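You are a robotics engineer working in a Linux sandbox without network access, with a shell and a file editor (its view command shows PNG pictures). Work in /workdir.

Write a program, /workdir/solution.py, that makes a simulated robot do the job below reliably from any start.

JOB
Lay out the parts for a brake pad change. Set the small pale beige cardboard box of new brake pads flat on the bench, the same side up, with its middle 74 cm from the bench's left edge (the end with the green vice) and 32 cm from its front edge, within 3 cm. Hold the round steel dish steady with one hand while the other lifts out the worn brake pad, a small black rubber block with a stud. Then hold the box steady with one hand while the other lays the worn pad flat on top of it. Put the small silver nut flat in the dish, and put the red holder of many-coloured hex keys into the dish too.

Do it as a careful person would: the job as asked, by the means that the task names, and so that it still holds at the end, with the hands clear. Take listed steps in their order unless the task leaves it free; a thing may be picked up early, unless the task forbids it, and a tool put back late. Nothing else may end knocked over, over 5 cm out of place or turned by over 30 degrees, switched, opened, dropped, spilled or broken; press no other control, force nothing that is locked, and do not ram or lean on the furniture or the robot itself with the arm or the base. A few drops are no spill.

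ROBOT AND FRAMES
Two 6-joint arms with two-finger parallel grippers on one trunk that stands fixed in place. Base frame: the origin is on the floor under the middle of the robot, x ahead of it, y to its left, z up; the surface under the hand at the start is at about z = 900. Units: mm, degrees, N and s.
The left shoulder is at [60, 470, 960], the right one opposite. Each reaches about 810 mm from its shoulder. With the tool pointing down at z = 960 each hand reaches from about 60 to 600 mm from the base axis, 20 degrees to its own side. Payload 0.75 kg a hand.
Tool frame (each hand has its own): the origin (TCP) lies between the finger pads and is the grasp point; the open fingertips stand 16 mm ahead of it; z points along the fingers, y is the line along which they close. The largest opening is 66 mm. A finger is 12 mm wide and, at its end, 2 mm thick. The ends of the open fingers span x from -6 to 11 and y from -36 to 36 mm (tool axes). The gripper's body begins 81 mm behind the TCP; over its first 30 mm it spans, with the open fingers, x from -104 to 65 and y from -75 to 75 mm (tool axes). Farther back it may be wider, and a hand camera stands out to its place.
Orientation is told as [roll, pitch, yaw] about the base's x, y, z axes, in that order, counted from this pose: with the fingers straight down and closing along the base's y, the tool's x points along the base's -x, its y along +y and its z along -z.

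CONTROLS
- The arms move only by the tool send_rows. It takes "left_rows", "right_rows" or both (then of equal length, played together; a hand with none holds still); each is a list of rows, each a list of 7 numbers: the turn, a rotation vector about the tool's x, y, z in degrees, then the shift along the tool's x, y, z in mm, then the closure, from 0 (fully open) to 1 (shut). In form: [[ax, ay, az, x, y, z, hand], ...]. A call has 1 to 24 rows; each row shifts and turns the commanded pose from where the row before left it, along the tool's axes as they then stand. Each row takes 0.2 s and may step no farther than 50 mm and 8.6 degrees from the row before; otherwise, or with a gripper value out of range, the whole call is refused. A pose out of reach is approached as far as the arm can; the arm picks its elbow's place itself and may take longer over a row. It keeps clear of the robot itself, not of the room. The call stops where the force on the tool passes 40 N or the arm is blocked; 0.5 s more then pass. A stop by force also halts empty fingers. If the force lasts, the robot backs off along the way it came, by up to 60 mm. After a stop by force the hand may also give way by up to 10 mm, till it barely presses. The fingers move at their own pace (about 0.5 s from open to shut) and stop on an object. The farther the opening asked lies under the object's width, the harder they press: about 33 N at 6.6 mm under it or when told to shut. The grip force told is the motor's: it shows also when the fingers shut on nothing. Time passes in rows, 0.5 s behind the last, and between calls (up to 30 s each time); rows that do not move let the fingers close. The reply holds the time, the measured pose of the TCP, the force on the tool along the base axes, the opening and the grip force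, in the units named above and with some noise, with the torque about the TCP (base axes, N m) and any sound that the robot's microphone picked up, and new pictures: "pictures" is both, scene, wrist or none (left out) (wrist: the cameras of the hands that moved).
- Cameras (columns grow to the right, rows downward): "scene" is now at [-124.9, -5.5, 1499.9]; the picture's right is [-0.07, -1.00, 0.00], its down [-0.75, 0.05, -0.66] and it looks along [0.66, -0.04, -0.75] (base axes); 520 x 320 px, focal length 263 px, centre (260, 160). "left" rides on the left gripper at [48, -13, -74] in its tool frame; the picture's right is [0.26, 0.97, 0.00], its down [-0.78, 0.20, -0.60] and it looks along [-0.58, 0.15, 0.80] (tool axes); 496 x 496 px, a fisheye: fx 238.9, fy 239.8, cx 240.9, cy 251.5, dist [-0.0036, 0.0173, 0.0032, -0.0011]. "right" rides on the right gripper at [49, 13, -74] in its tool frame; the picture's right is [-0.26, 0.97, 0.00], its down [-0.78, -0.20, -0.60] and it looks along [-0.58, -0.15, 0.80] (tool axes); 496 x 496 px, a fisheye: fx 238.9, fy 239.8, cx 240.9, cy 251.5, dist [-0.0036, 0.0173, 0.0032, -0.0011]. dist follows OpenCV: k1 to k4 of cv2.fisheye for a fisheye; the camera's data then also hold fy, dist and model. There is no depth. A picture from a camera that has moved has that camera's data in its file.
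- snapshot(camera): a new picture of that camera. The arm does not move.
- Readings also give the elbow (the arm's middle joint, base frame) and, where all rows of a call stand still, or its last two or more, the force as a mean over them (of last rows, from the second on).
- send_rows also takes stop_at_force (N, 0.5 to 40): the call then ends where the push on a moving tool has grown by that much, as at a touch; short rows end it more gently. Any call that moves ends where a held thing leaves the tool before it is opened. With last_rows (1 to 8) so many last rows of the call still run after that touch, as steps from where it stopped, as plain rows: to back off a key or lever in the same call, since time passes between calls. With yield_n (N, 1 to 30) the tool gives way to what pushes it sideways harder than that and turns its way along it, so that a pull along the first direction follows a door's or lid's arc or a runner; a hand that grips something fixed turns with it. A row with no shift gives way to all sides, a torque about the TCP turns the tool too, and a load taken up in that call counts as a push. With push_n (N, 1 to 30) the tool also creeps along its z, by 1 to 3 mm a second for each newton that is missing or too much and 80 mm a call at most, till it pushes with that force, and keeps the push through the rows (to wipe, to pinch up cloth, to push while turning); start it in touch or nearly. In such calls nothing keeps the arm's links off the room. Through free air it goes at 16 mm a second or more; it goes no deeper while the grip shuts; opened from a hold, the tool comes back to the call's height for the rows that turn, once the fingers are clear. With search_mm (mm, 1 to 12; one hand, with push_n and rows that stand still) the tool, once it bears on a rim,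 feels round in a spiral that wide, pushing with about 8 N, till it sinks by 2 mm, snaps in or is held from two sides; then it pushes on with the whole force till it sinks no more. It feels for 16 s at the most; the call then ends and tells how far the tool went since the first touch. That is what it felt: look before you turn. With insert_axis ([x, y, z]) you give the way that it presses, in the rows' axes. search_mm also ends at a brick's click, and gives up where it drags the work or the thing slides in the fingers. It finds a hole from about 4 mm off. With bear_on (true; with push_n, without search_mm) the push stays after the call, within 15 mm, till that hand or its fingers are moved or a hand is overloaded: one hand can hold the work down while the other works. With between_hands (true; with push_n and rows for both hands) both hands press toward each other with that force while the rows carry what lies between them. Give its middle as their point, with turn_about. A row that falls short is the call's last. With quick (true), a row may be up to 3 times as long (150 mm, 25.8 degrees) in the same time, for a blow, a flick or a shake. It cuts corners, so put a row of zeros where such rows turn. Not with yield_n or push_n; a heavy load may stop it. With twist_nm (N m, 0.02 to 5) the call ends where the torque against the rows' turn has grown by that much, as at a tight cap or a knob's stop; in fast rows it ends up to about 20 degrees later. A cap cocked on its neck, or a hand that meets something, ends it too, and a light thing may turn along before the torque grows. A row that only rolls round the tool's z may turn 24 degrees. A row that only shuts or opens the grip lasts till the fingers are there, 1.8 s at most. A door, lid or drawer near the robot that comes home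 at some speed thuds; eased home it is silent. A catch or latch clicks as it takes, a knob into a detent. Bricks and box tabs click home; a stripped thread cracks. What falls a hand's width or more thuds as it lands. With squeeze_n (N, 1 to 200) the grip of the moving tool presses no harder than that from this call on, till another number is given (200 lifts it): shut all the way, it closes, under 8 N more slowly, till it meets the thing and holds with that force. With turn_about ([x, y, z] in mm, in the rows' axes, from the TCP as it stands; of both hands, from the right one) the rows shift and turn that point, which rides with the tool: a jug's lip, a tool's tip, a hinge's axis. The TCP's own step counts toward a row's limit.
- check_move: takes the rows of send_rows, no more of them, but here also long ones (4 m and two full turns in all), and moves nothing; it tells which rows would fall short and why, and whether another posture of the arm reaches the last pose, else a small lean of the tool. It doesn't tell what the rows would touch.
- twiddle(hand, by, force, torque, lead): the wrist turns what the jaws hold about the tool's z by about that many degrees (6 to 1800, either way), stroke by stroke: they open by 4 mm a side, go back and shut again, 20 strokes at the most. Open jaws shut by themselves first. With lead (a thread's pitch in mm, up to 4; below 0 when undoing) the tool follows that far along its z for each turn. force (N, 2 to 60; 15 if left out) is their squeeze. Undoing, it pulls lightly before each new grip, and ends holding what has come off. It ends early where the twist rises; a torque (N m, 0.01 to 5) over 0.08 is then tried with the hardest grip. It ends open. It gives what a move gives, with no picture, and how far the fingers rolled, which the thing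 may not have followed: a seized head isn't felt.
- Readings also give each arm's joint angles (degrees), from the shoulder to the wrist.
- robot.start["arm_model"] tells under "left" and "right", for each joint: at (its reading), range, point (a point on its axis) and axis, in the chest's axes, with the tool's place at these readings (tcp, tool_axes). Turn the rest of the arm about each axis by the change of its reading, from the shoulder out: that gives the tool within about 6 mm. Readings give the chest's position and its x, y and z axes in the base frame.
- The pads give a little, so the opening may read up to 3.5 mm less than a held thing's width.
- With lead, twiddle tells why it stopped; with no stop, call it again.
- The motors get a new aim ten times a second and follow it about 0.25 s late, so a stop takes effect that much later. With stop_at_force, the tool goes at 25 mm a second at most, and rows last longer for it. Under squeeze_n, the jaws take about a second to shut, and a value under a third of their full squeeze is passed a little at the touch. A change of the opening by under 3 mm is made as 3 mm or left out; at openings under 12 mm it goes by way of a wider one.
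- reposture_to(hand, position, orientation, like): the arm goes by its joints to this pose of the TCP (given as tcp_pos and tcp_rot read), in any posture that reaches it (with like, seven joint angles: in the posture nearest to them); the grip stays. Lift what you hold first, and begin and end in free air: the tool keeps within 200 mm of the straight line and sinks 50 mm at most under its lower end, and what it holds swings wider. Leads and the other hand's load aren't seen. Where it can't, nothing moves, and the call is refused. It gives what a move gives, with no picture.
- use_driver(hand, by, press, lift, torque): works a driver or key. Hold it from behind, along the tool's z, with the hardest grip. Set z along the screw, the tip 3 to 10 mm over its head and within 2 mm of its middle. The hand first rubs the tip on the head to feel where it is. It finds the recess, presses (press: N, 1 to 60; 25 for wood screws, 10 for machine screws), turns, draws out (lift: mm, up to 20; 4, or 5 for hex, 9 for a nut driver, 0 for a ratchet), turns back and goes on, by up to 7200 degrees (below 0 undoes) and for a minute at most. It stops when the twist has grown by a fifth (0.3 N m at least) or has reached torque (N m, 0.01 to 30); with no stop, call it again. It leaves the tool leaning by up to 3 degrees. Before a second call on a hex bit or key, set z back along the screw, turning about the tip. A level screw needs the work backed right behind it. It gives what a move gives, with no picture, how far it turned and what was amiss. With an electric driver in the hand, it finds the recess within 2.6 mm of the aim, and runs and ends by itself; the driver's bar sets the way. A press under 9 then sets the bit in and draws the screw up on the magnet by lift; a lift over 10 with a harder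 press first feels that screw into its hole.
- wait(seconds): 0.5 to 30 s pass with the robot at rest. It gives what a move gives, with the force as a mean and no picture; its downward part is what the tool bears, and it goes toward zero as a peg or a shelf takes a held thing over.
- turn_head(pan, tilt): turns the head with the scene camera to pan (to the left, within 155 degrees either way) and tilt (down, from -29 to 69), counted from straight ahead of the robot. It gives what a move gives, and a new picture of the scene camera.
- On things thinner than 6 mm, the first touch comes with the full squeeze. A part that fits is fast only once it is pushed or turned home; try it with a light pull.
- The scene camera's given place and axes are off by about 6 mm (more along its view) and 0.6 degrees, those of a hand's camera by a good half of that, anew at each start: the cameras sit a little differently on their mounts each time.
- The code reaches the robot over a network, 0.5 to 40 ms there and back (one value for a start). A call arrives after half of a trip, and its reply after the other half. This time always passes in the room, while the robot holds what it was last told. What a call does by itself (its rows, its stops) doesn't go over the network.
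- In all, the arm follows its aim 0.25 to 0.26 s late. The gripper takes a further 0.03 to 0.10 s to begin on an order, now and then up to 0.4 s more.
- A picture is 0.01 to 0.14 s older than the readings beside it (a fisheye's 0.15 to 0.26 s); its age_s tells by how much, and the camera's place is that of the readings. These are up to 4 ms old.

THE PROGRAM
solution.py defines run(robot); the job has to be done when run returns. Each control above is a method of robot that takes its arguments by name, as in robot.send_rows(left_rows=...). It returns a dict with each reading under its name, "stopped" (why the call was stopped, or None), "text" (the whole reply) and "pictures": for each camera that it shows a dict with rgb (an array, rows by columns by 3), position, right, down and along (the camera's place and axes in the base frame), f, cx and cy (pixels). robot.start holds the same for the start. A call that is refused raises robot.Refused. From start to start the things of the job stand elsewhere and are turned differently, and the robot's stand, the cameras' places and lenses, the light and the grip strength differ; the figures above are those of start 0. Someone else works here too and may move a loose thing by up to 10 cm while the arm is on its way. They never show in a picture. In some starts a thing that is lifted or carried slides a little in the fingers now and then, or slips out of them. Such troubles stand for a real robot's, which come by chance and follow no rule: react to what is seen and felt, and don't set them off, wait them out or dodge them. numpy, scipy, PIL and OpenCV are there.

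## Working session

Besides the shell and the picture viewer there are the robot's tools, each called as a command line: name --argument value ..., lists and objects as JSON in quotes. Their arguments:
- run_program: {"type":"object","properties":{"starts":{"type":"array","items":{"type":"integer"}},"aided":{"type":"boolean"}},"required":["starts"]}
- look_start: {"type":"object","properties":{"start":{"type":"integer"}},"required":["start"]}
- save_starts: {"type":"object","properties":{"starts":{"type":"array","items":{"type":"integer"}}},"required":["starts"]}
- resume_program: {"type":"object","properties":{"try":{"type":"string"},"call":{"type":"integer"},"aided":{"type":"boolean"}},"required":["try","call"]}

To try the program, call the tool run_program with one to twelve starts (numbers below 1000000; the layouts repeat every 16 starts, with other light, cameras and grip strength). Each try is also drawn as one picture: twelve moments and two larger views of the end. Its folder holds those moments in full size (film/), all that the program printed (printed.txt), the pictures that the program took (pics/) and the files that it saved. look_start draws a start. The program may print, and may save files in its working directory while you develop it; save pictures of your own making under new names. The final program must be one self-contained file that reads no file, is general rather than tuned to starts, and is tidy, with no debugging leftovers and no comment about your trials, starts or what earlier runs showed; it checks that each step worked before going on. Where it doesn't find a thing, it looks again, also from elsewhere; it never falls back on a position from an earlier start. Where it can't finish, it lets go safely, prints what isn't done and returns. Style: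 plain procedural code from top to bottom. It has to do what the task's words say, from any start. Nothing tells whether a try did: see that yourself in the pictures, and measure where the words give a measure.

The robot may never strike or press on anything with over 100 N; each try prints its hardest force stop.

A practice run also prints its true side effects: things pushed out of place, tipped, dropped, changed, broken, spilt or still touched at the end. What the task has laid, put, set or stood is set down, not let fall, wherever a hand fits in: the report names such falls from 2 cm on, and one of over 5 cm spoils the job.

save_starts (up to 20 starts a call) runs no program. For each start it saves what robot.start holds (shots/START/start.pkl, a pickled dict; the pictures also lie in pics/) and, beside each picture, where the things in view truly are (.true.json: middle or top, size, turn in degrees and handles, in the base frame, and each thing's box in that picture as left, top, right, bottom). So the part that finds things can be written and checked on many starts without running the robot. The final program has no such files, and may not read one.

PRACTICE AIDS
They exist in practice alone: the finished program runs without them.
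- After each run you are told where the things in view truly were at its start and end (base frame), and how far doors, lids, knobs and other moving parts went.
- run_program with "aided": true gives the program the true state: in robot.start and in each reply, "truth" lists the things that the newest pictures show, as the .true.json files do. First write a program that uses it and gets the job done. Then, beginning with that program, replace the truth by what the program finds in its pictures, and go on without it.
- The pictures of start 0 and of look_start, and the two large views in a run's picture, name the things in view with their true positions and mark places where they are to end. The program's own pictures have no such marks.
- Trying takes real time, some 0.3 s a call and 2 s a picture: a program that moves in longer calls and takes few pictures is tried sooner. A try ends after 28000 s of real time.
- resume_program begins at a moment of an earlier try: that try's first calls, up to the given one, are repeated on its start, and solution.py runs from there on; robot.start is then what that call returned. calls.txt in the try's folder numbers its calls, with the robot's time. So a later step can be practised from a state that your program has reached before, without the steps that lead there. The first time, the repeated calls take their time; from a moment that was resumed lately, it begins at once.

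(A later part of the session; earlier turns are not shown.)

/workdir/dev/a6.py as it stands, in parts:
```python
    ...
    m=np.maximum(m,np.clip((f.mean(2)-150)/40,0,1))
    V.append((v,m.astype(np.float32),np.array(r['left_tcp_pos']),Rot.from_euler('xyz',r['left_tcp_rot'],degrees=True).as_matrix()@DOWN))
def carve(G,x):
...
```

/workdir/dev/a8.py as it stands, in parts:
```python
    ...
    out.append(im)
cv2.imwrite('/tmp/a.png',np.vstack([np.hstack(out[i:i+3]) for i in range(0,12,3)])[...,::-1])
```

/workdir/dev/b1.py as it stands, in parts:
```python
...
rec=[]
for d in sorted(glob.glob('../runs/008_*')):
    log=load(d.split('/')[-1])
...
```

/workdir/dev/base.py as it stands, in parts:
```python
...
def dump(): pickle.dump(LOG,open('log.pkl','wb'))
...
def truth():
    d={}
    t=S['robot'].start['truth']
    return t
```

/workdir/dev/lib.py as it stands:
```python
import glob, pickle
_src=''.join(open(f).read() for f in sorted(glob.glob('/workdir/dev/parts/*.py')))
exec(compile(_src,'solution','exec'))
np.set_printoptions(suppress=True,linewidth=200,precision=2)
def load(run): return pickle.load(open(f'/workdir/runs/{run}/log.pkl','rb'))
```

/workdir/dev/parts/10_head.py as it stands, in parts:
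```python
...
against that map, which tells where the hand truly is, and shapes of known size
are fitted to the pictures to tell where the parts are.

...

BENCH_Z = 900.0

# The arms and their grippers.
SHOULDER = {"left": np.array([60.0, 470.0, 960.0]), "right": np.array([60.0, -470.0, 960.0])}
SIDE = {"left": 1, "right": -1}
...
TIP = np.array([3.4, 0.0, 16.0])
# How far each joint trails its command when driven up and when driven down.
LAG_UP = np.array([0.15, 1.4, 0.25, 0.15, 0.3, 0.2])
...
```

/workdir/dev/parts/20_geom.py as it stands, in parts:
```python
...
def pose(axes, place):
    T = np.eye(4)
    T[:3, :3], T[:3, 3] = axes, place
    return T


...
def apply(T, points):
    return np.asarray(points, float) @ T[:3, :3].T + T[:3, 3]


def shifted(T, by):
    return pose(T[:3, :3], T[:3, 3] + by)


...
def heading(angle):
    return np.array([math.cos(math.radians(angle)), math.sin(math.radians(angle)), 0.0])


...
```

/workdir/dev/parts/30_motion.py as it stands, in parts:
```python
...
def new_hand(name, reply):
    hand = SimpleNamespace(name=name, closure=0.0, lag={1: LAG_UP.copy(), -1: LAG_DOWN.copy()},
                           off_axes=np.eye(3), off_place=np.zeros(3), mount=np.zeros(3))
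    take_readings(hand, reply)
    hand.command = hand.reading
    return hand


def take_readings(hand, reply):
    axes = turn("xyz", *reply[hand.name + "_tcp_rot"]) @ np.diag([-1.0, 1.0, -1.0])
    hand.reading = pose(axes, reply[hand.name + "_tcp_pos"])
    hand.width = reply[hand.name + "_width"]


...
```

```bash
cd /workdir/dev; cat > parts/40_vision.py <<'EOF'


# ---------------------------------------------------------------- cameras

def new_view(picture):
    u, _, vt = np.linalg.svd(np.column_stack([picture["right"], picture["down"], picture["along"]]))
    rgb = picture["rgb"].astype(np.float32)
    red, green, blue = cv2.split(blur(rgb, 1.0) + 4)
    return SimpleNamespace(
        rgb=rgb, pose=pose(u @ vt, picture["position"]), bend=picture.get("dist"),
        focal=np.array([picture["f"], picture.get("fy", picture["f"])]),
        centre=np.array([picture["cx"], picture["cy"]]),
        wood=(red > 70) & (red > 1.12 * blue) & (green > 0.55 * red) & (green > 1.02 * blue),
        clear=np.ones(rgb.shape[:2], np.float32))


def blur(image, sigma):
    return cv2.GaussianBlur(np.asarray(image, np.float32), (0, 0), sigma)


def bent(view, angle):
    """The fisheye's ratio of picture radius to ray angle."""
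    return 1 + angle**2 * np.polyval(view.bend[::-1], angle**2)


def project(view, points):
    local = (np.asarray(points, float) - view.pose[:3, 3]) @ view.pose[:3, :3]
    if view.bend is None:
        scale = 1 / np.maximum(local[..., 2], 1e-3)
    else:
        radius = np.hypot(local[..., 0], local[..., 1]) + 1e-9
        angle = np.minimum(np.arctan2(radius, local[..., 2]), 1.6)
        scale = angle * bent(view, angle) / radius
    return view.centre + view.focal * local[..., :2] * scale[..., None]


def camera_rays(view, pixels):
    flat = (pixels - view.centre) / view.focal
    if view.bend is not None:
        angle = radius = np.linalg.norm(flat, axis=-1, keepdims=True) + 1e-9
        for _ in range(6):
            angle = radius / bent(view, angle)
        flat = flat * np.tan(angle) / radius
    return np.concatenate([flat, np.ones_like(flat[..., :1])], axis=-1)


def on_bench(camera, rays):
    """Where the rays of a camera with this pose meet the bench top."""
    rays = rays @ camera[:3, :3].T
    return camera[:2, 3] + rays[:, :2] * (BENCH_Z - camera[2, 3]) / rays[:, 2:]


def sample(image, pixels, outside="constant"):
    return map_coordinates(image, [pixels[..., 1], pixels[..., 0]], order=1, mode=outside)


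def nudged(camera, by):
    return pose(Rotation.from_rotvec(by[3:], degrees=True).as_matrix() @ camera[:3, :3], camera[:3, 3] + by[:3])


def polish(cost, start, steps):
    """The nearest minimum of `cost`."""
    simplex = np.vstack([start, start + np.diag(steps)])
    return minimize(cost, start, method="Nelder-Mead", options=dict(initial_simplex=simplex, xatol=0.05, fatol=1e9)).x


def grid(*axes):
    return np.stack(np.meshgrid(*axes, indexing="ij"), axis=-1).reshape(-1, len(axes))


def camera_mount(hand, picture):
    """The camera's pose on the tool, from where the open fingertips show in its picture."""
    view = new_view(picture)
    view.pose = np.linalg.inv(hand.reading) @ view.pose
    points, ways = [], []
    for side in (1, -1):
        for start, end in FINGERTIP_EDGES * [1, side, 1]:
            points += [start + part * (end - start) for part in np.linspace(0.15, 0.85, 7)]
            ways += [side * (end - start) / np.linalg.norm(end - start)] * 7
    points, ways = np.array(points), np.array(ways)
    light = blur(np.minimum(view.rgb[..., 0], 170), 1.0)

    def contrast(shift, gap):
        at = project(view, points - shift[..., None, :])
        along = project(view, points + ways - shift[..., None, :]) - at
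        out = gap * along[..., ::-1] * [1, -1] / np.linalg.norm(along, axis=-1, keepdims=True)
        return (sample(light, at + out) - sample(light, at - out)).mean(axis=-1)

    shifts = grid(*[np.arange(-10.5, 10.6, 1.5)] * 3)
    shift = polish(lambda shift: -contrast(shift, 1.5), shifts[np.argmax(contrast(shifts, 3.5))], [1, 1, 1])
    return shifted(view.pose, shift)


def unhidden(view, hand):
    """Mask of the pixels that neither the lens's rim nor the hand's own fingers take up."""
    mask = cv2.circle(np.zeros(view.rgb.shape[:2], np.uint8), tuple(view.centre.astype(int)), 255, 1, -1)
    tool = view.pose @ np.linalg.inv(hand.mount)
    for side in (1, -1):
        corners = (FINGER + [0, hand.width / 2, 0]) * [1, side, 1]
        mixes = np.linspace(0, 1, 5)[:, None, None, None]
        pixels = project(view, apply(tool, (corners[:, None] * mixes + corners * (1 - mixes)).reshape(-1, 3)))
        cv2.fillConvexPoly(mask, cv2.convexHull(pixels.astype(np.int32)), 0)
    return cv2.erode(mask, np.ones((5, 5), np.uint8)).astype(np.float32)


# ---------------------------------------------------------------- the map of the bench

def map_points(z=BENCH_Z):
    xs, ys = (MAP_CORNER[k] + MAP_STEP * np.arange(MAP_SHAPE[k]) for k in (0, 1))
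    return grid(xs, ys, [z]).reshape(*MAP_SHAPE, 3)


def from_above(view, images, z=BENCH_Z):
    """The view's `images` laid on the level z, and how sharp each cell is (1 at 1 mm a pixel)."""
    points = map_points(z)
    pixels = project(view, points).astype(np.float32)
    height = view.pose[2, 3] - z
    sharp = height * view.focal[0] / ((points - view.pose[:3, 3])**2).sum(axis=-1)
    laid = [cv2.remap(np.asarray(image, np.float32), pixels, None, cv2.INTER_LINEAR) for image in (*images, view.clear)]
    return *laid[:-1], (laid[-1] * sharp).astype(np.float32)


def grain_of(view):
    """The wood's grain seen from above, free of shading, and how much each cell counts."""
    light = np.log(view.rgb.mean(axis=2) + 20)
    light = blur(light, max(0.3, 0.5 * MAP_STEP * view.focal[0] / (view.pose[2, 3] - BENCH_Z)))
    light, wood, sharp = from_above(view, [light, cv2.erode(view.wood.astype(np.uint8), np.ones((5, 5), np.uint8))])
    known = (wood > 0.99) & (sharp > (0.11 if view.bend is None else 0.25))
    fine, broad = (blur(light * known, mm / MAP_STEP) / (blur(known, mm / MAP_STEP) + 1e-4) for mm in (2, 9))
    return np.clip((fine - broad) * known, -0.08, 0.08), known * sharp**3


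def blend(layers):
    weight = sum(weight for _, weight in layers)
    return sum(image * weight for image, weight in layers) / (weight + 1e-9), weight


def match_grain(view, seen, other, reach):
    """Rays of `view` through patches of its grain `seen`, and where these lie in the grain `other`."""
    half, reach = round(24 / MAP_STEP), round(reach / MAP_STEP)
    cover = [cv2.blur((weight > 0).astype(np.float32), (2 * half + 1,) * 2) for _, weight in (seen, other)]
    padded = np.pad(other[0], reach)
    pairs = []
    for i, j in np.argwhere(((cover[0] > 0.85) & (cover[1] > 0.7))[half:-half:13, half:-half:13]) * 13 + half:
        patch = seen[0][i - half:i + half + 1, j - half:j + half + 1]
        around = padded[i - half:i + half + 1 + 2 * reach, j - half:j + half + 1 + 2 * reach]
        likeness = cv2.matchTemplate(around, patch, cv2.TM_CCOEFF_NORMED)
        _, best, _, (b, a) = cv2.minMaxLoc(likeness)
        if best > 0.45 and 0 < min(a, b) and max(a, b) < 2 * reach:
            rest = [(low - high) / (2 * (low + high - 2 * best) - 1e-9)
                    for low, _, high in (likeness[a - 1:a + 2, b], likeness[a, b - 1:b + 2])]
            pairs.append([[i, j], [i + a - reach + rest[0], j + b - reach + rest[1]]])
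    places = MAP_CORNER + MAP_STEP * np.reshape(pairs, (-1, 2, 2))
    return rays_to(view, places[:, 0]), places[:, 1]


def rays_to(view, places):
    local = (np.column_stack([places, np.full(len(places), BENCH_Z)]) - view.pose[:3, 3]) @ view.pose[:3, :3]
    return local / np.linalg.norm(local, axis=1, keepdims=True)


def locate(view, grain, reaches):
    """Correct the view's pose by the map. False, and no change, if the two do not match."""
    guess, by = view.pose, np.zeros(6)
    for reach in reaches:
        rays, places = match_grain(view, grain_of(view), grain, reach)

        def errors(by):
            return np.append(on_bench(nudged(guess, by), rays) - places, by / [15, 15, 15, 6, 6, 6])

        for scale in (10, 3, 1):
            by = least_squares(errors, by, loss="cauchy", f_scale=min(scale, reach / 4)).x
        view.pose = nudged(guess, by)
    agreeing = (np.linalg.norm(on_bench(view.pose, rays) - places, axis=1) < 2).sum()
    if agreeing < max(15, 0.4 * len(rays)):
        view.pose = guess
    return view.pose is not guess


def adjust(views, told):
    """Bring the views into line with each other and, on the whole, with their `told` poses."""
    grains = [grain_of(view) for view in views]
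    ties = []
    for a, b in itertools.combinations(range(len(views)), 2):
        rays, places = match_grain(views[a], grains[a], grains[b], 9)
        sharp = min(1.0, 330 / max(views[k].pose[2, 3] - BENCH_Z for k in (a, b)))
        ties.append((a, rays, b, rays_to(views[b], places), sharp))
    doubts = [[6, 6, 6, 0.6, 0.6, 0.6] if view.bend is None else [8, 8, 8, 4, 4, 4] for view in views]

    def errors(by):
        cameras = [nudged(view.pose, each) for view, each in zip(views, by.reshape(-1, 6))]
        size = np.mean([camera[2, 3] - BENCH_Z for camera in cameras]) / np.mean([T[2, 3] - BENCH_Z for T in told])
        gaps = np.concatenate([(on_bench(cameras[a], rays) - on_bench(cameras[b], others)).ravel() * sharp / size
                               for a, rays, b, others, sharp in ties])
        strays = [np.append(C[:3, 3] - T[:3, 3], Rotation.from_matrix(C[:3, :3] @ T[:3, :3].T).as_rotvec(degrees=True))
                  for C, T in zip(cameras, told)]
        return np.append(np.sign(gaps) * np.sqrt(np.log1p(gaps**2)), np.divide(strays, doubts))

    by = least_squares(errors, np.zeros(6 * len(views)), max_nfev=25).x
    for view, each in zip(views, by.reshape(-1, 6)):
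        view.pose = nudged(view.pose, each)


def map_bench(head_views, hand_views):
    """The map of the grain, and the hand views that it could take in. All get their true poses."""
    told = {id(view): view.pose for view in head_views + hand_views}
    first = grain_of(head_views[0])
    views = head_views[:1] + [view for view in head_views[1:] if locate(view, first, (24, 9))]
    rough = blend([grain_of(view) for view in views])
    hand_views = [view for view in hand_views if locate(view, rough, (54, 15, 9))]
    views += hand_views
    adjust(views, [told[id(view)] for view in views])
    return blend([grain_of(view) for view in views]), hand_views


def find_edge(views, outward):
    """The bench's edge that faces about `outward`: the true heading of its normal, and its offset along that."""
    wood, weight = blend([(wood, sharp * (sharp > 0.25))
                          for wood, sharp in (from_above(view, [view.wood]) for view in views)])
    points, wood = map_points()[weight > 0], wood[weight > 0]
    found = []
    for angle in outward + np.arange(-8, 8.1, 0.25):
        far = points @ heading(angle)
        cell = ((far - far.min()) / 2).astype(int)
        count = np.bincount(cell)
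        share = np.bincount(cell, wood) / (count + 1e-9)
        drop = (share[:-4] - share[4:]) * np.minimum(count[:-4], count[4:])
        step = np.convolve(drop, np.ones(3), "same")
        found.append((step.max(), angle, far.min() + 2 * np.argmax(step) + 5))
    strength, angle, offset = max(found)
    return (angle, offset) if strength > 150 else None
EOF
python3 - <<'EOF'
p='/workdir/dev/parts/10_head.py'
s=open(p).read()
s=s.replace('''# How far each joint''','''# Corners of one finger, counted from its gripping face, and the edges of its tip when fully open.
FINGER = np.array([(x, y, z) for xs, ys, z in (((-1, 8), (0, 4.6), 16), ((-28, 32), (0, 30), -45))
                   for x in xs for y in ys])
FINGERTIP_EDGES = np.array([[(7.9, 37.6, 16), (12.7, 46.1, -6)], [(-1.1, 33, 16), (7.9, 33, 16)],
                            [(-9.1, 35.1, -6), (-1.1, 33, 16)]])
# How far each joint''')
s=s.replace('''BENCH_Z = 900.0
''','''BENCH_Z = 900.0
MAP_CORNER, MAP_SHAPE, MAP_STEP = np.array([150.0, -690.0]), (420, 1120), 1.5
''')
open(p,'w').write(s)
EOF
cat > c1.py <<'EOF'
from lib import *
import sys,time
def replay(run):
    log=load(run); st=log[0][2]
    H={n:new_hand(n,st) for n in SIDE}
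    for n,h in H.items(): h.mount=camera_mount(h,st['pictures'][n])
    V=[]; TR={t['name']:t for t in st['truth']}
    for name,kw,r in log[1:]:
        if 'left_tcp_pos' in r:
            for h in H.values(): take_readings(h,r)
        for t in r.get('truth') or []: TR[t['name']]=t
        for c,p in (r.get('pictures') or {}).items():
            v=new_view(p); v.cam=c; v.truth=dict(TR); v.told=v.pose
            if c!='scene':
                v.reading=H[c].reading; v.pose=H[c].reading@H[c].mount; v.clear=unhidden(v,H[c]); v.mount=H[c].mount
            V.append(v)
    return H,V
if __name__=='__main__':
  for d in sorted(glob.glob('../runs/008_*')):
    run=d.split('/')[-1]; t0=time.time()
    H,V=replay(run); t1=time.time()
    heads=[V[2],V[1]]; hands=[V[0]]+V[3:7]
    grain,ok=map_bench(heads,hands); t2=time.time()
    f=find_edge(ok,180); l=find_edge(ok,90); t3=time.time()
    oks=[]
    for v in V[7:-1]:
        oks.append(int(locate(v,grain,(45,12,6))))
    t4=time.time()
    print(run,len(ok),'front',np.array(f),'left',np.array(l),oks,np.diff([t0,t1,t2,t3,t4]).round(1),'head',heads[0].pose[:3,3]-heads[0].told[:3,3],flush=True)
    pickle.dump((V,grain,f,l),open(f'/tmp/{run}.pkl','wb'))
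EOF
python3 c1.py
```

```text
008_start10 5 front [ 180.5  -250.24] left [ 89.75 800.34] [1, 1, 1, 1, 1, 1, 1, 1, 1, 1] [ 0.4 28.4  1.1  7.3] head [ 2.34 -2.45  3.03]
008_start12 5 front [ 180.25 -249.89] left [ 89.25 793.34] [1, 1, 1, 1, 1, 1, 1, 1, 1, 1] [ 0.4 23.6  1.1  7.5] head [1.77 2.98 3.38]
008_start13 5 front [ 180.25 -249.95] left [ 89.75 794.45] [1, 1, 1, 1, 1, 1, 1, 1, 1, 1] [ 0.3 27.8  1.1  8. ] head [ 1.38 -1.16  3.3 ]
008_start14 5 front [ 180.5  -252.26] left [ 89.   851.02] [1, 1, 1, 1, 1, 1, 1, 1, 1, 1] [ 0.3 24.9  1.   7.1] head [1.44 2.47 3.09]
008_start15 5 front [ 180.25 -249.9 ] left [ 88.5  809.52] [1, 1, 1, 1, 1, 1, 1, 1, 1, 1] [ 0.3 27.5  1.1  8.3] head [1.36 2.79 2.04]
008_start2 5 front [ 179.75 -249.71] left [ 89.  802.6] [1, 1, 1, 1, 1, 1, 1, 1, 1, 1] [ 0.3 28.6  1.   7. ] head [-1.78  2.41  1.77]
008_start20 5 front [ 180.25 -247.92] left [ 89.   812.18] [1, 1, 1, 1, 1, 1, 1, 1, 1, 1] [ 0.2 24.9  1.1  7.5] head [ 0.35 -6.78 -2.91]
008_start27 5 front [ 180.25 -249.89] left [ 90.75 794.19] [1, 1, 1, 1, 1, 1, 1, 1, 1, 1] [ 0.3 27.2  1.1  8. ] head [-0.37  4.19  0.2 ]
008_start5 5 front [ 180.25 -251.91] left [ 90.25 798.55] [1, 1, 1, 1, 1, 1, 1, 1, 1, 1] [ 0.2 25.9  1.1  7.2] head [-0.88 -0.16  2.49]
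008_start7 5 front [ 180.25 -251.97] left [ 90.5  792.29] [1, 1, 1, 1, 1, 1, 1, 1, 1, 1] [ 0.3 26.6  1.1  7.3] head [-2.79  4.79  1.24]
008_start8 5 front [ 180.25 -245.92] left [ 90.5  698.27] [1, 1, 1, 1, 1, 1, 1, 1, 1, 1] [ 0.3 26.4  1.3  7.4] head [ 3.58 -0.11  0.25]
008_start9 5 front [ 180.25 -247.86] left [ 89.   802.42] [1, 1, 1, 1, 1, 1, 1, 1, 1, 1] [ 0.3 25.   1.2  7.6] head [4.21 1.65 1.83]
```

```bash
cd /workdir/dev; cat > c2.py <<'EOF'
from lib import *
import sys
name=sys.argv[1]; idx=[int(a) for a in sys.argv[2].split(',')]; rad=float(sys.argv[3]); S=130
rows=[]
for d in sorted(glob.glob('/tmp/008_*.pkl')):
    V,grain,f,l=pickle.load(open(d,'rb')); row=[]
    for k in idx:
        v=V[k]
        if name not in v.truth: row+= [np.zeros((S,S,3),np.uint8)]*3; continue
        c=np.array(v.truth[name]['centre']); uv=project(v,c); r=rad*v.focal[0]/np.linalg.norm(c-v.pose[:3,3])
        g=np.linspace(-r,r,S); X,Y=np.meshgrid(uv[0]+g,uv[1]+g)
        cut=lambda im:cv2.remap(np.asarray(im,np.float32),X.astype(np.float32),Y.astype(np.float32),cv2.INTER_LINEAR)
        lg=np.log(blur(v.rgb,0.8)+6); gr=lg[...,1]-lg[...,0]; br=lg[...,2]-lg[...,0]
        m=v.wood&(v.clear>0)
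        row.append(cut(v.rgb*(0.5+0.5*v.clear[...,None])).astype(np.uint8))
        for e,s in ((gr-np.median(gr[m]),500),(br-np.median(br[m]),250)):
            row.append(np.repeat(np.clip(cut(e)*s+100,0,255).astype(np.uint8)[...,None],3,2))
    rows.append(np.hstack(row))
cv2.imwrite('/tmp/a.png',np.vstack(rows)[...,::-1])
EOF
python3 c2.py nut 2,4,13,14 35
```

```text
(no output)
```

View /tmp/a.png

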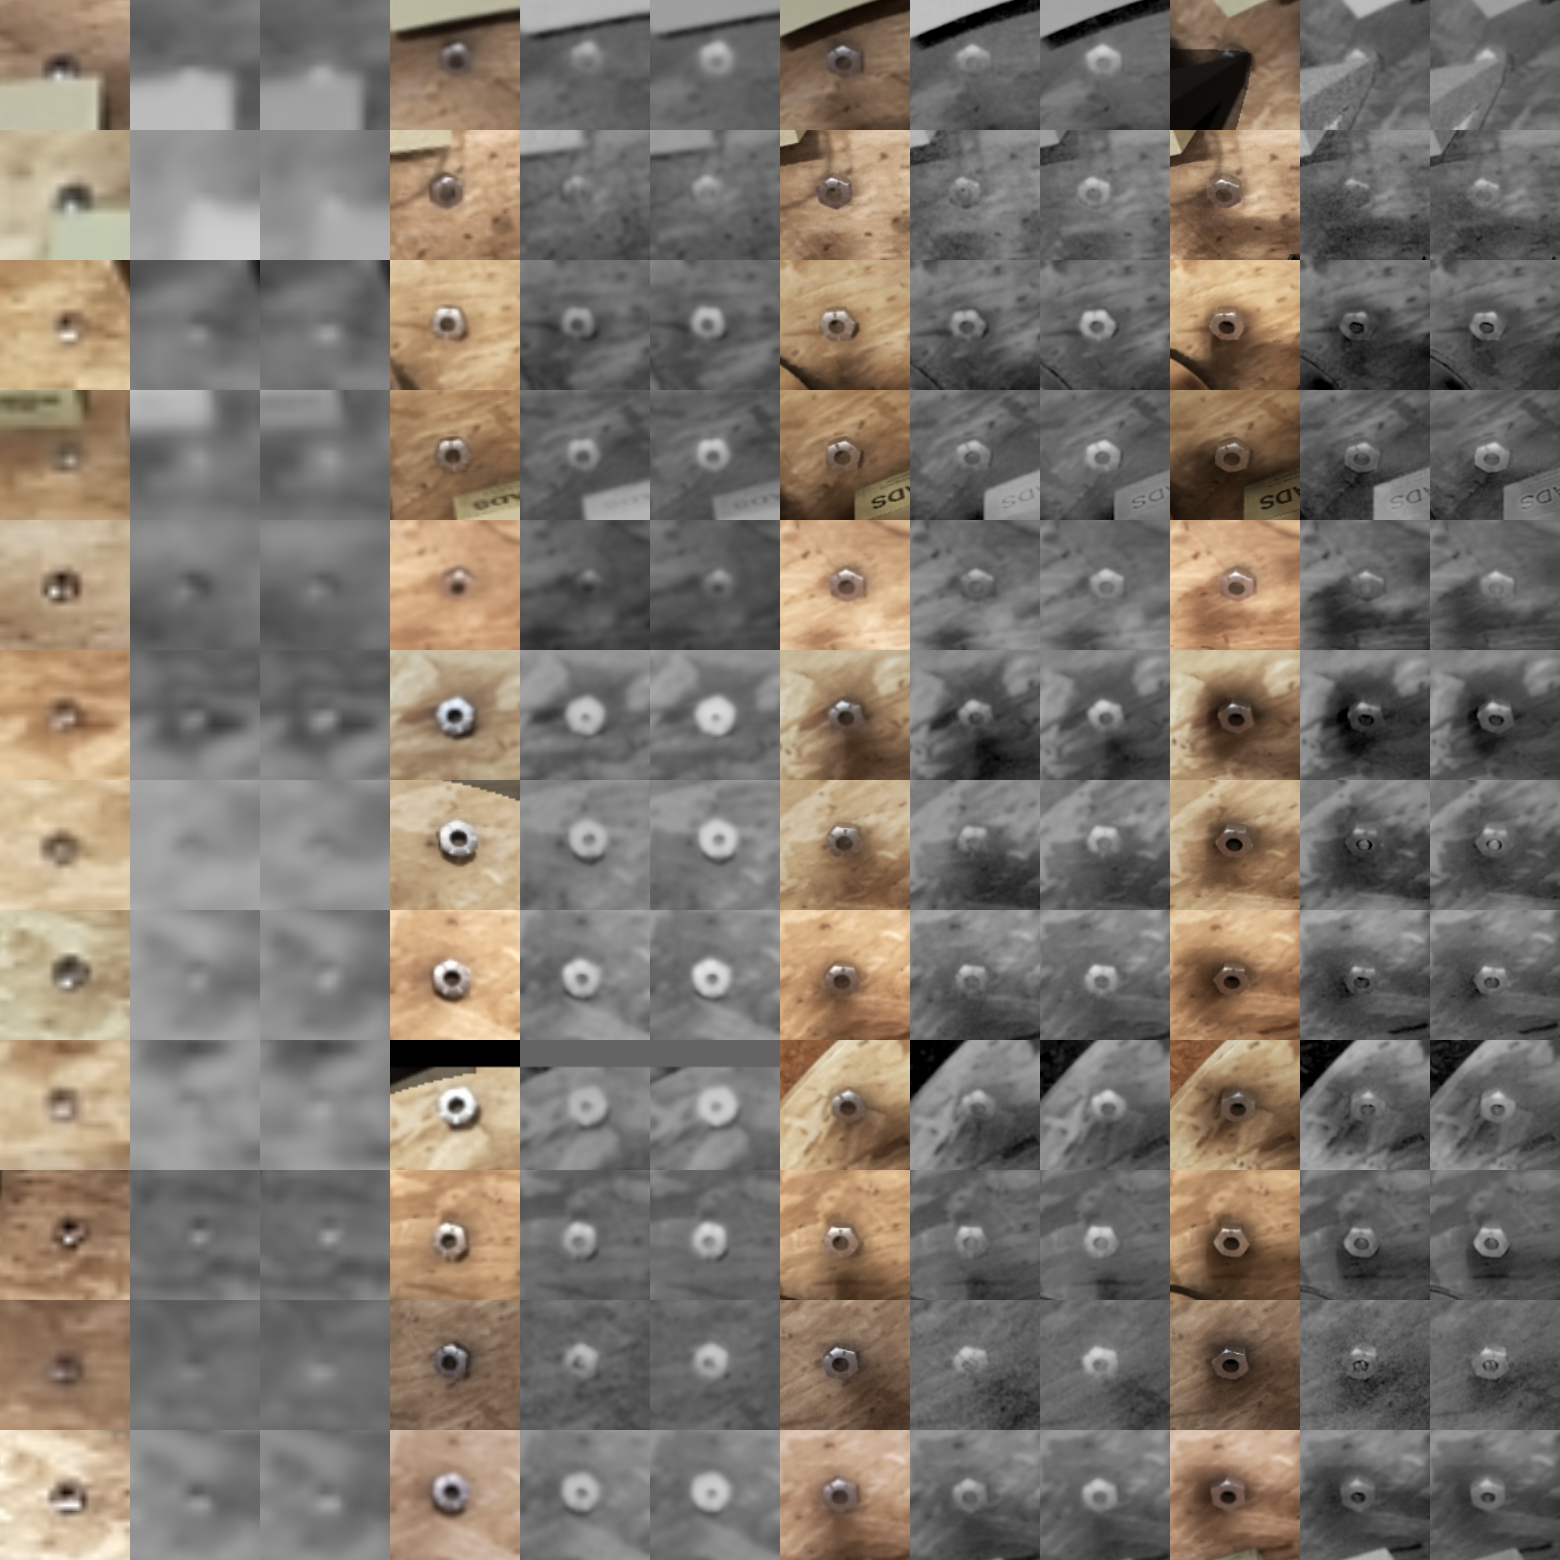

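```bash
cd /workdir/dev; cat > c2.py <<'EOF'
from lib import *
import sys
name=sys.argv[1]; idx=[int(a) for a in sys.argv[2].split(',')]; rad=float(sys.argv[3]); S=130
def resid(y,X,m):
    A=np.stack([np.ones_like(y)]+X,-1); a=A[m][::7]; b=y[m][::7]; w=np.ones(len(b),bool)
    for _ in range(4):
        c=np.linalg.lstsq(a[w],b[w],rcond=None)[0]; e=b-a@c; s=1.5*np.median(abs(e)); w=abs(e)<2*s
    return y-A@c,c,s
rows=[]
for d in sorted(glob.glob('/tmp/008_*.pkl')):
    V,grain,f,l=pickle.load(open(d,'rb')); row=[]
    for k in idx:
        v=V[k]
        if name not in v.truth: row+= [np.zeros((S,S,3),np.uint8)]*3; continue
        c=np.array(v.truth[name]['centre']); uv=project(v,c); r=rad*v.focal[0]/np.linalg.norm(c-v.pose[:3,3])
        g=np.linspace(-r,r,S); X,Y=np.meshgrid(uv[0]+g,uv[1]+g)
        cut=lambda im:cv2.remap(np.asarray(im,np.float32),X.astype(np.float32),Y.astype(np.float32),cv2.INTER_LINEAR)
        lg=np.log(blur(v.rgb,0.8)+6); gr=lg[...,1]-lg[...,0]; br=lg[...,2]-lg[...,0]; L=lg[...,0]
        m=v.wood&(v.clear>0)
        e1,c1,s1=resid(gr,[br],m); e2,c2,s2=resid(br,[L],m)
        if k==idx[1]: print(c1,round(s1,3),c2,round(s2,3))
        row.append(cut(v.rgb*(0.5+0.5*v.clear[...,None])).astype(np.uint8))
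        for e,s in ((e1,1000),(e2,250)):
            row.append(np.repeat(np.clip(cut(e)*s+100,0,255).astype(np.uint8)[...,None],3,2))
    rows.append(np.hstack(row))
cv2.imwrite('/tmp/a.png',np.vstack(rows)[...,::-1])
EOF
python3 c2.py "brake pad box" 2,4,11,12 90
```

```text
[0.07 0.66] 0.011 [-2.34  0.39] 0.059
[0.07 0.63] 0.014 [-1.83  0.27] 0.07
[0.04 0.51] 0.017 [-3.45  0.57] 0.112
[0.09 0.62] 0.015 [-3.21  0.52] 0.091
[0.05 0.56] 0.013 [-2.26  0.34] 0.114
[0.08 0.64] 0.013 [-3.05  0.52] 0.075
[0.08 0.61] 0.014 [-2.61  0.42] 0.08
[0.11 0.67] 0.014 [-2.76  0.43] 0.071
[0.08 0.6 ] 0.014 [-2.38  0.38] 0.077
[0.08 0.6 ] 0.012 [-2.27  0.33] 0.096
[0.04 0.61] 0.011 [-2.27  0.38] 0.052
[0.04 0.62] 0.011 [-2.29  0.37] 0.082
```

View /tmp/a.png

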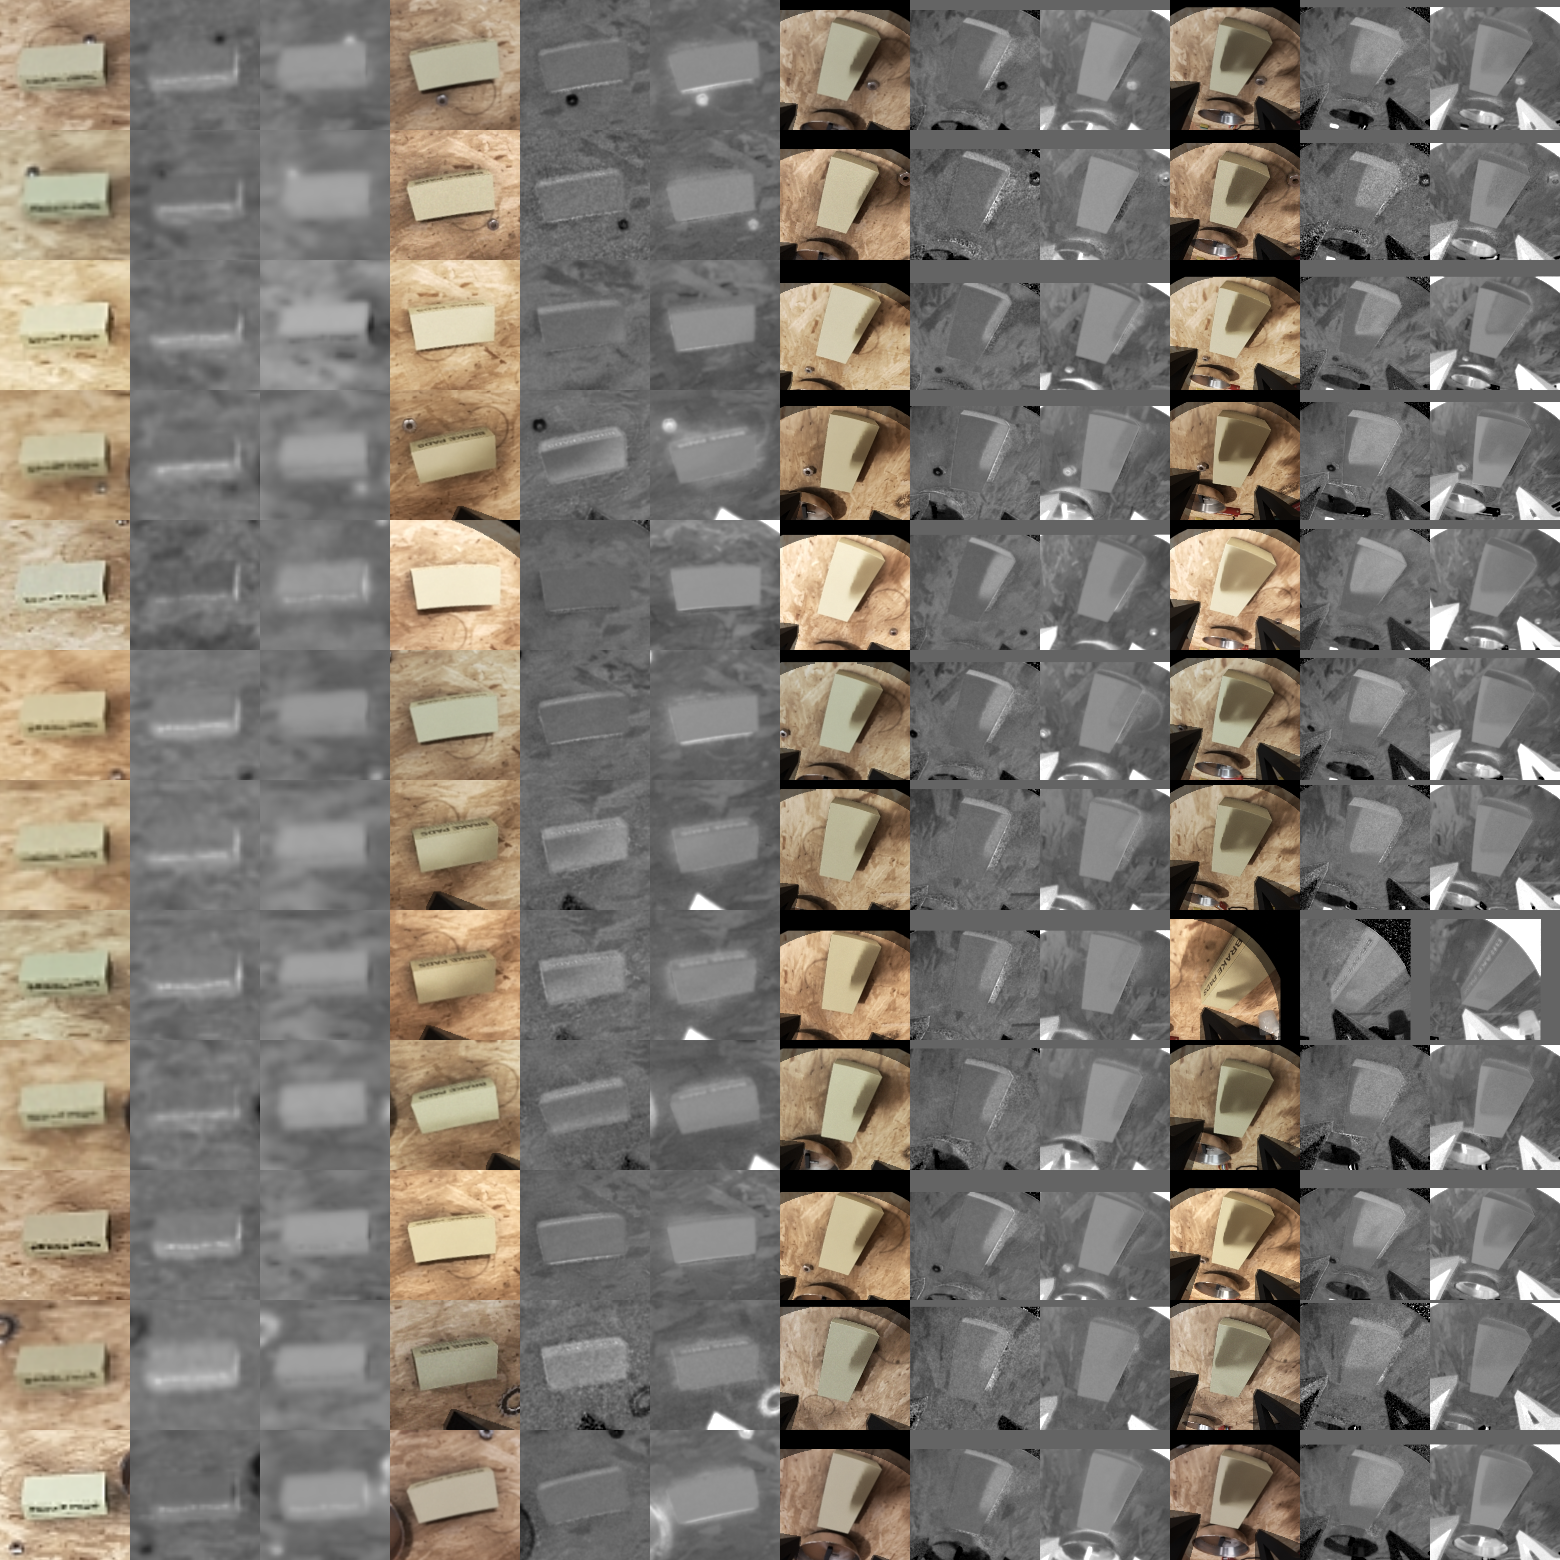

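```bash
cd /workdir/dev; sed -i 's/e1,c1,s1=resid(gr,\[br\],m); e2,c2,s2=resid(br,\[L\],m)/e1,c1,s1=resid(gr,[],m); e2,c2,s2=resid(gr,[L],m)/; s/((e1,1000),(e2,250))/((e1,500),(e2,500))/' c2.py; python3 c2.py "brake pad box" 2,4,11,12 110
```

```text
[-0.19] 0.079 [-1.3   0.22] 0.029
[-0.2] 0.069 [-1.15  0.18] 0.032
[-0.17] 0.091 [-1.72  0.29] 0.042
[-0.23] 0.102 [-1.6   0.27] 0.042
[-0.18] 0.081 [-1.37  0.22] 0.054
[-0.16] 0.09 [-1.67  0.3 ] 0.04
[-0.18] 0.082 [-1.44  0.25] 0.041
[-0.25] 0.094 [-1.75  0.29] 0.036
[-0.16] 0.077 [-1.47  0.25] 0.035
[-0.23] 0.081 [-1.13  0.17] 0.055
[-0.18] 0.064 [-1.38  0.24] 0.025
[-0.22] 0.077 [-1.26  0.2 ] 0.045
```

View /tmp/a.png

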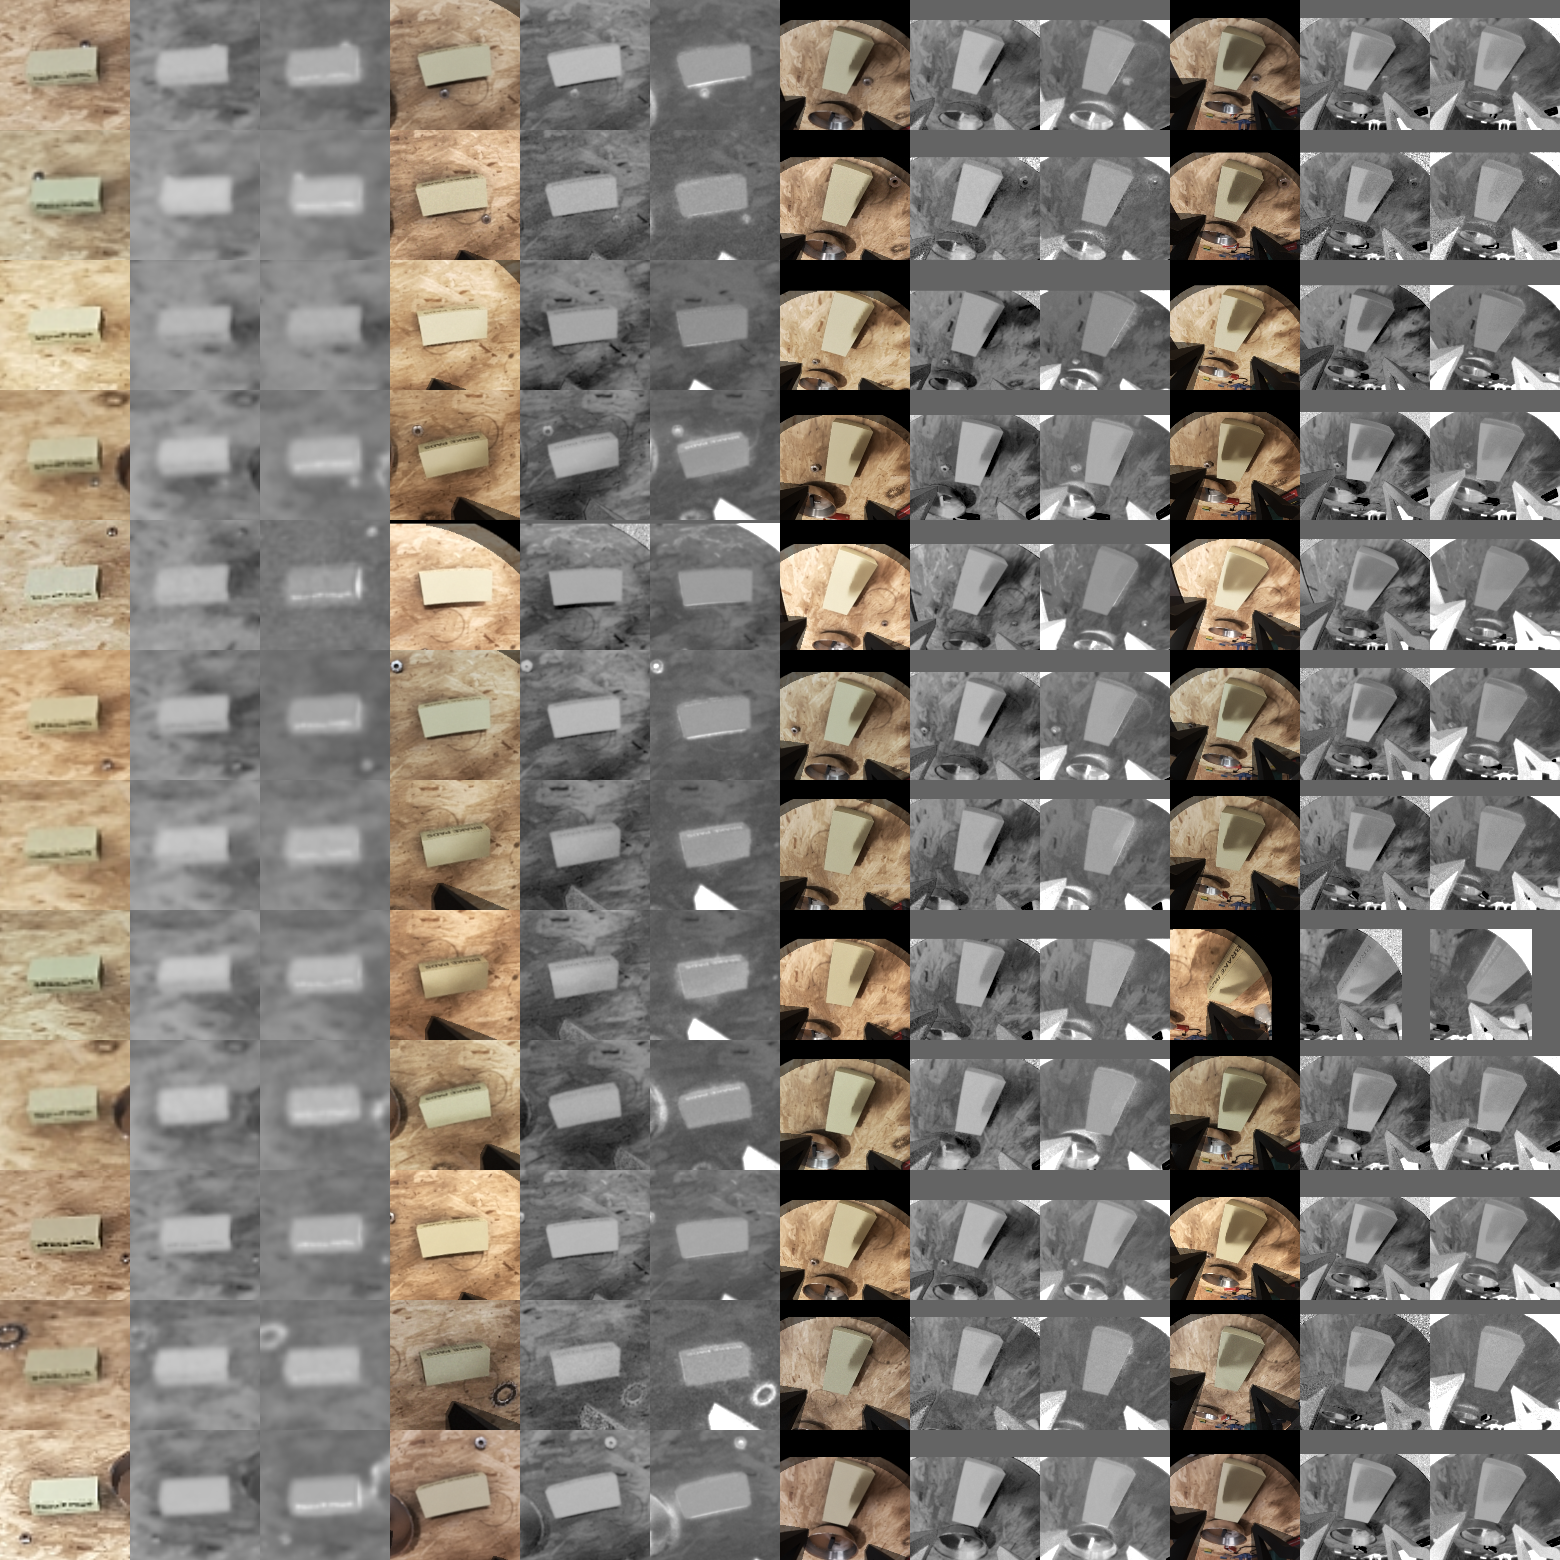

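```bash
cd /workdir/dev; sed -i 's/e1,c1,s1=resid(gr,\[\],m); e2,c2,s2=resid(gr,\[L\],m)/e1,c1,s1=resid(gr,[L],m); e2,c2,s2=resid(br,[L],m)/; s/((e1,500),(e2,500))/((e2,200),)/; s/S=130/S=200/; s/glob.glob(.\/tmp\/008_\*.pkl.))/glob.glob("\/tmp\/008_*.pkl"))[:7]/' c2.py; python3 c2.py "steel parts dish" 2,6,7,15 110 >/dev/null
```

```text
(no output)
```

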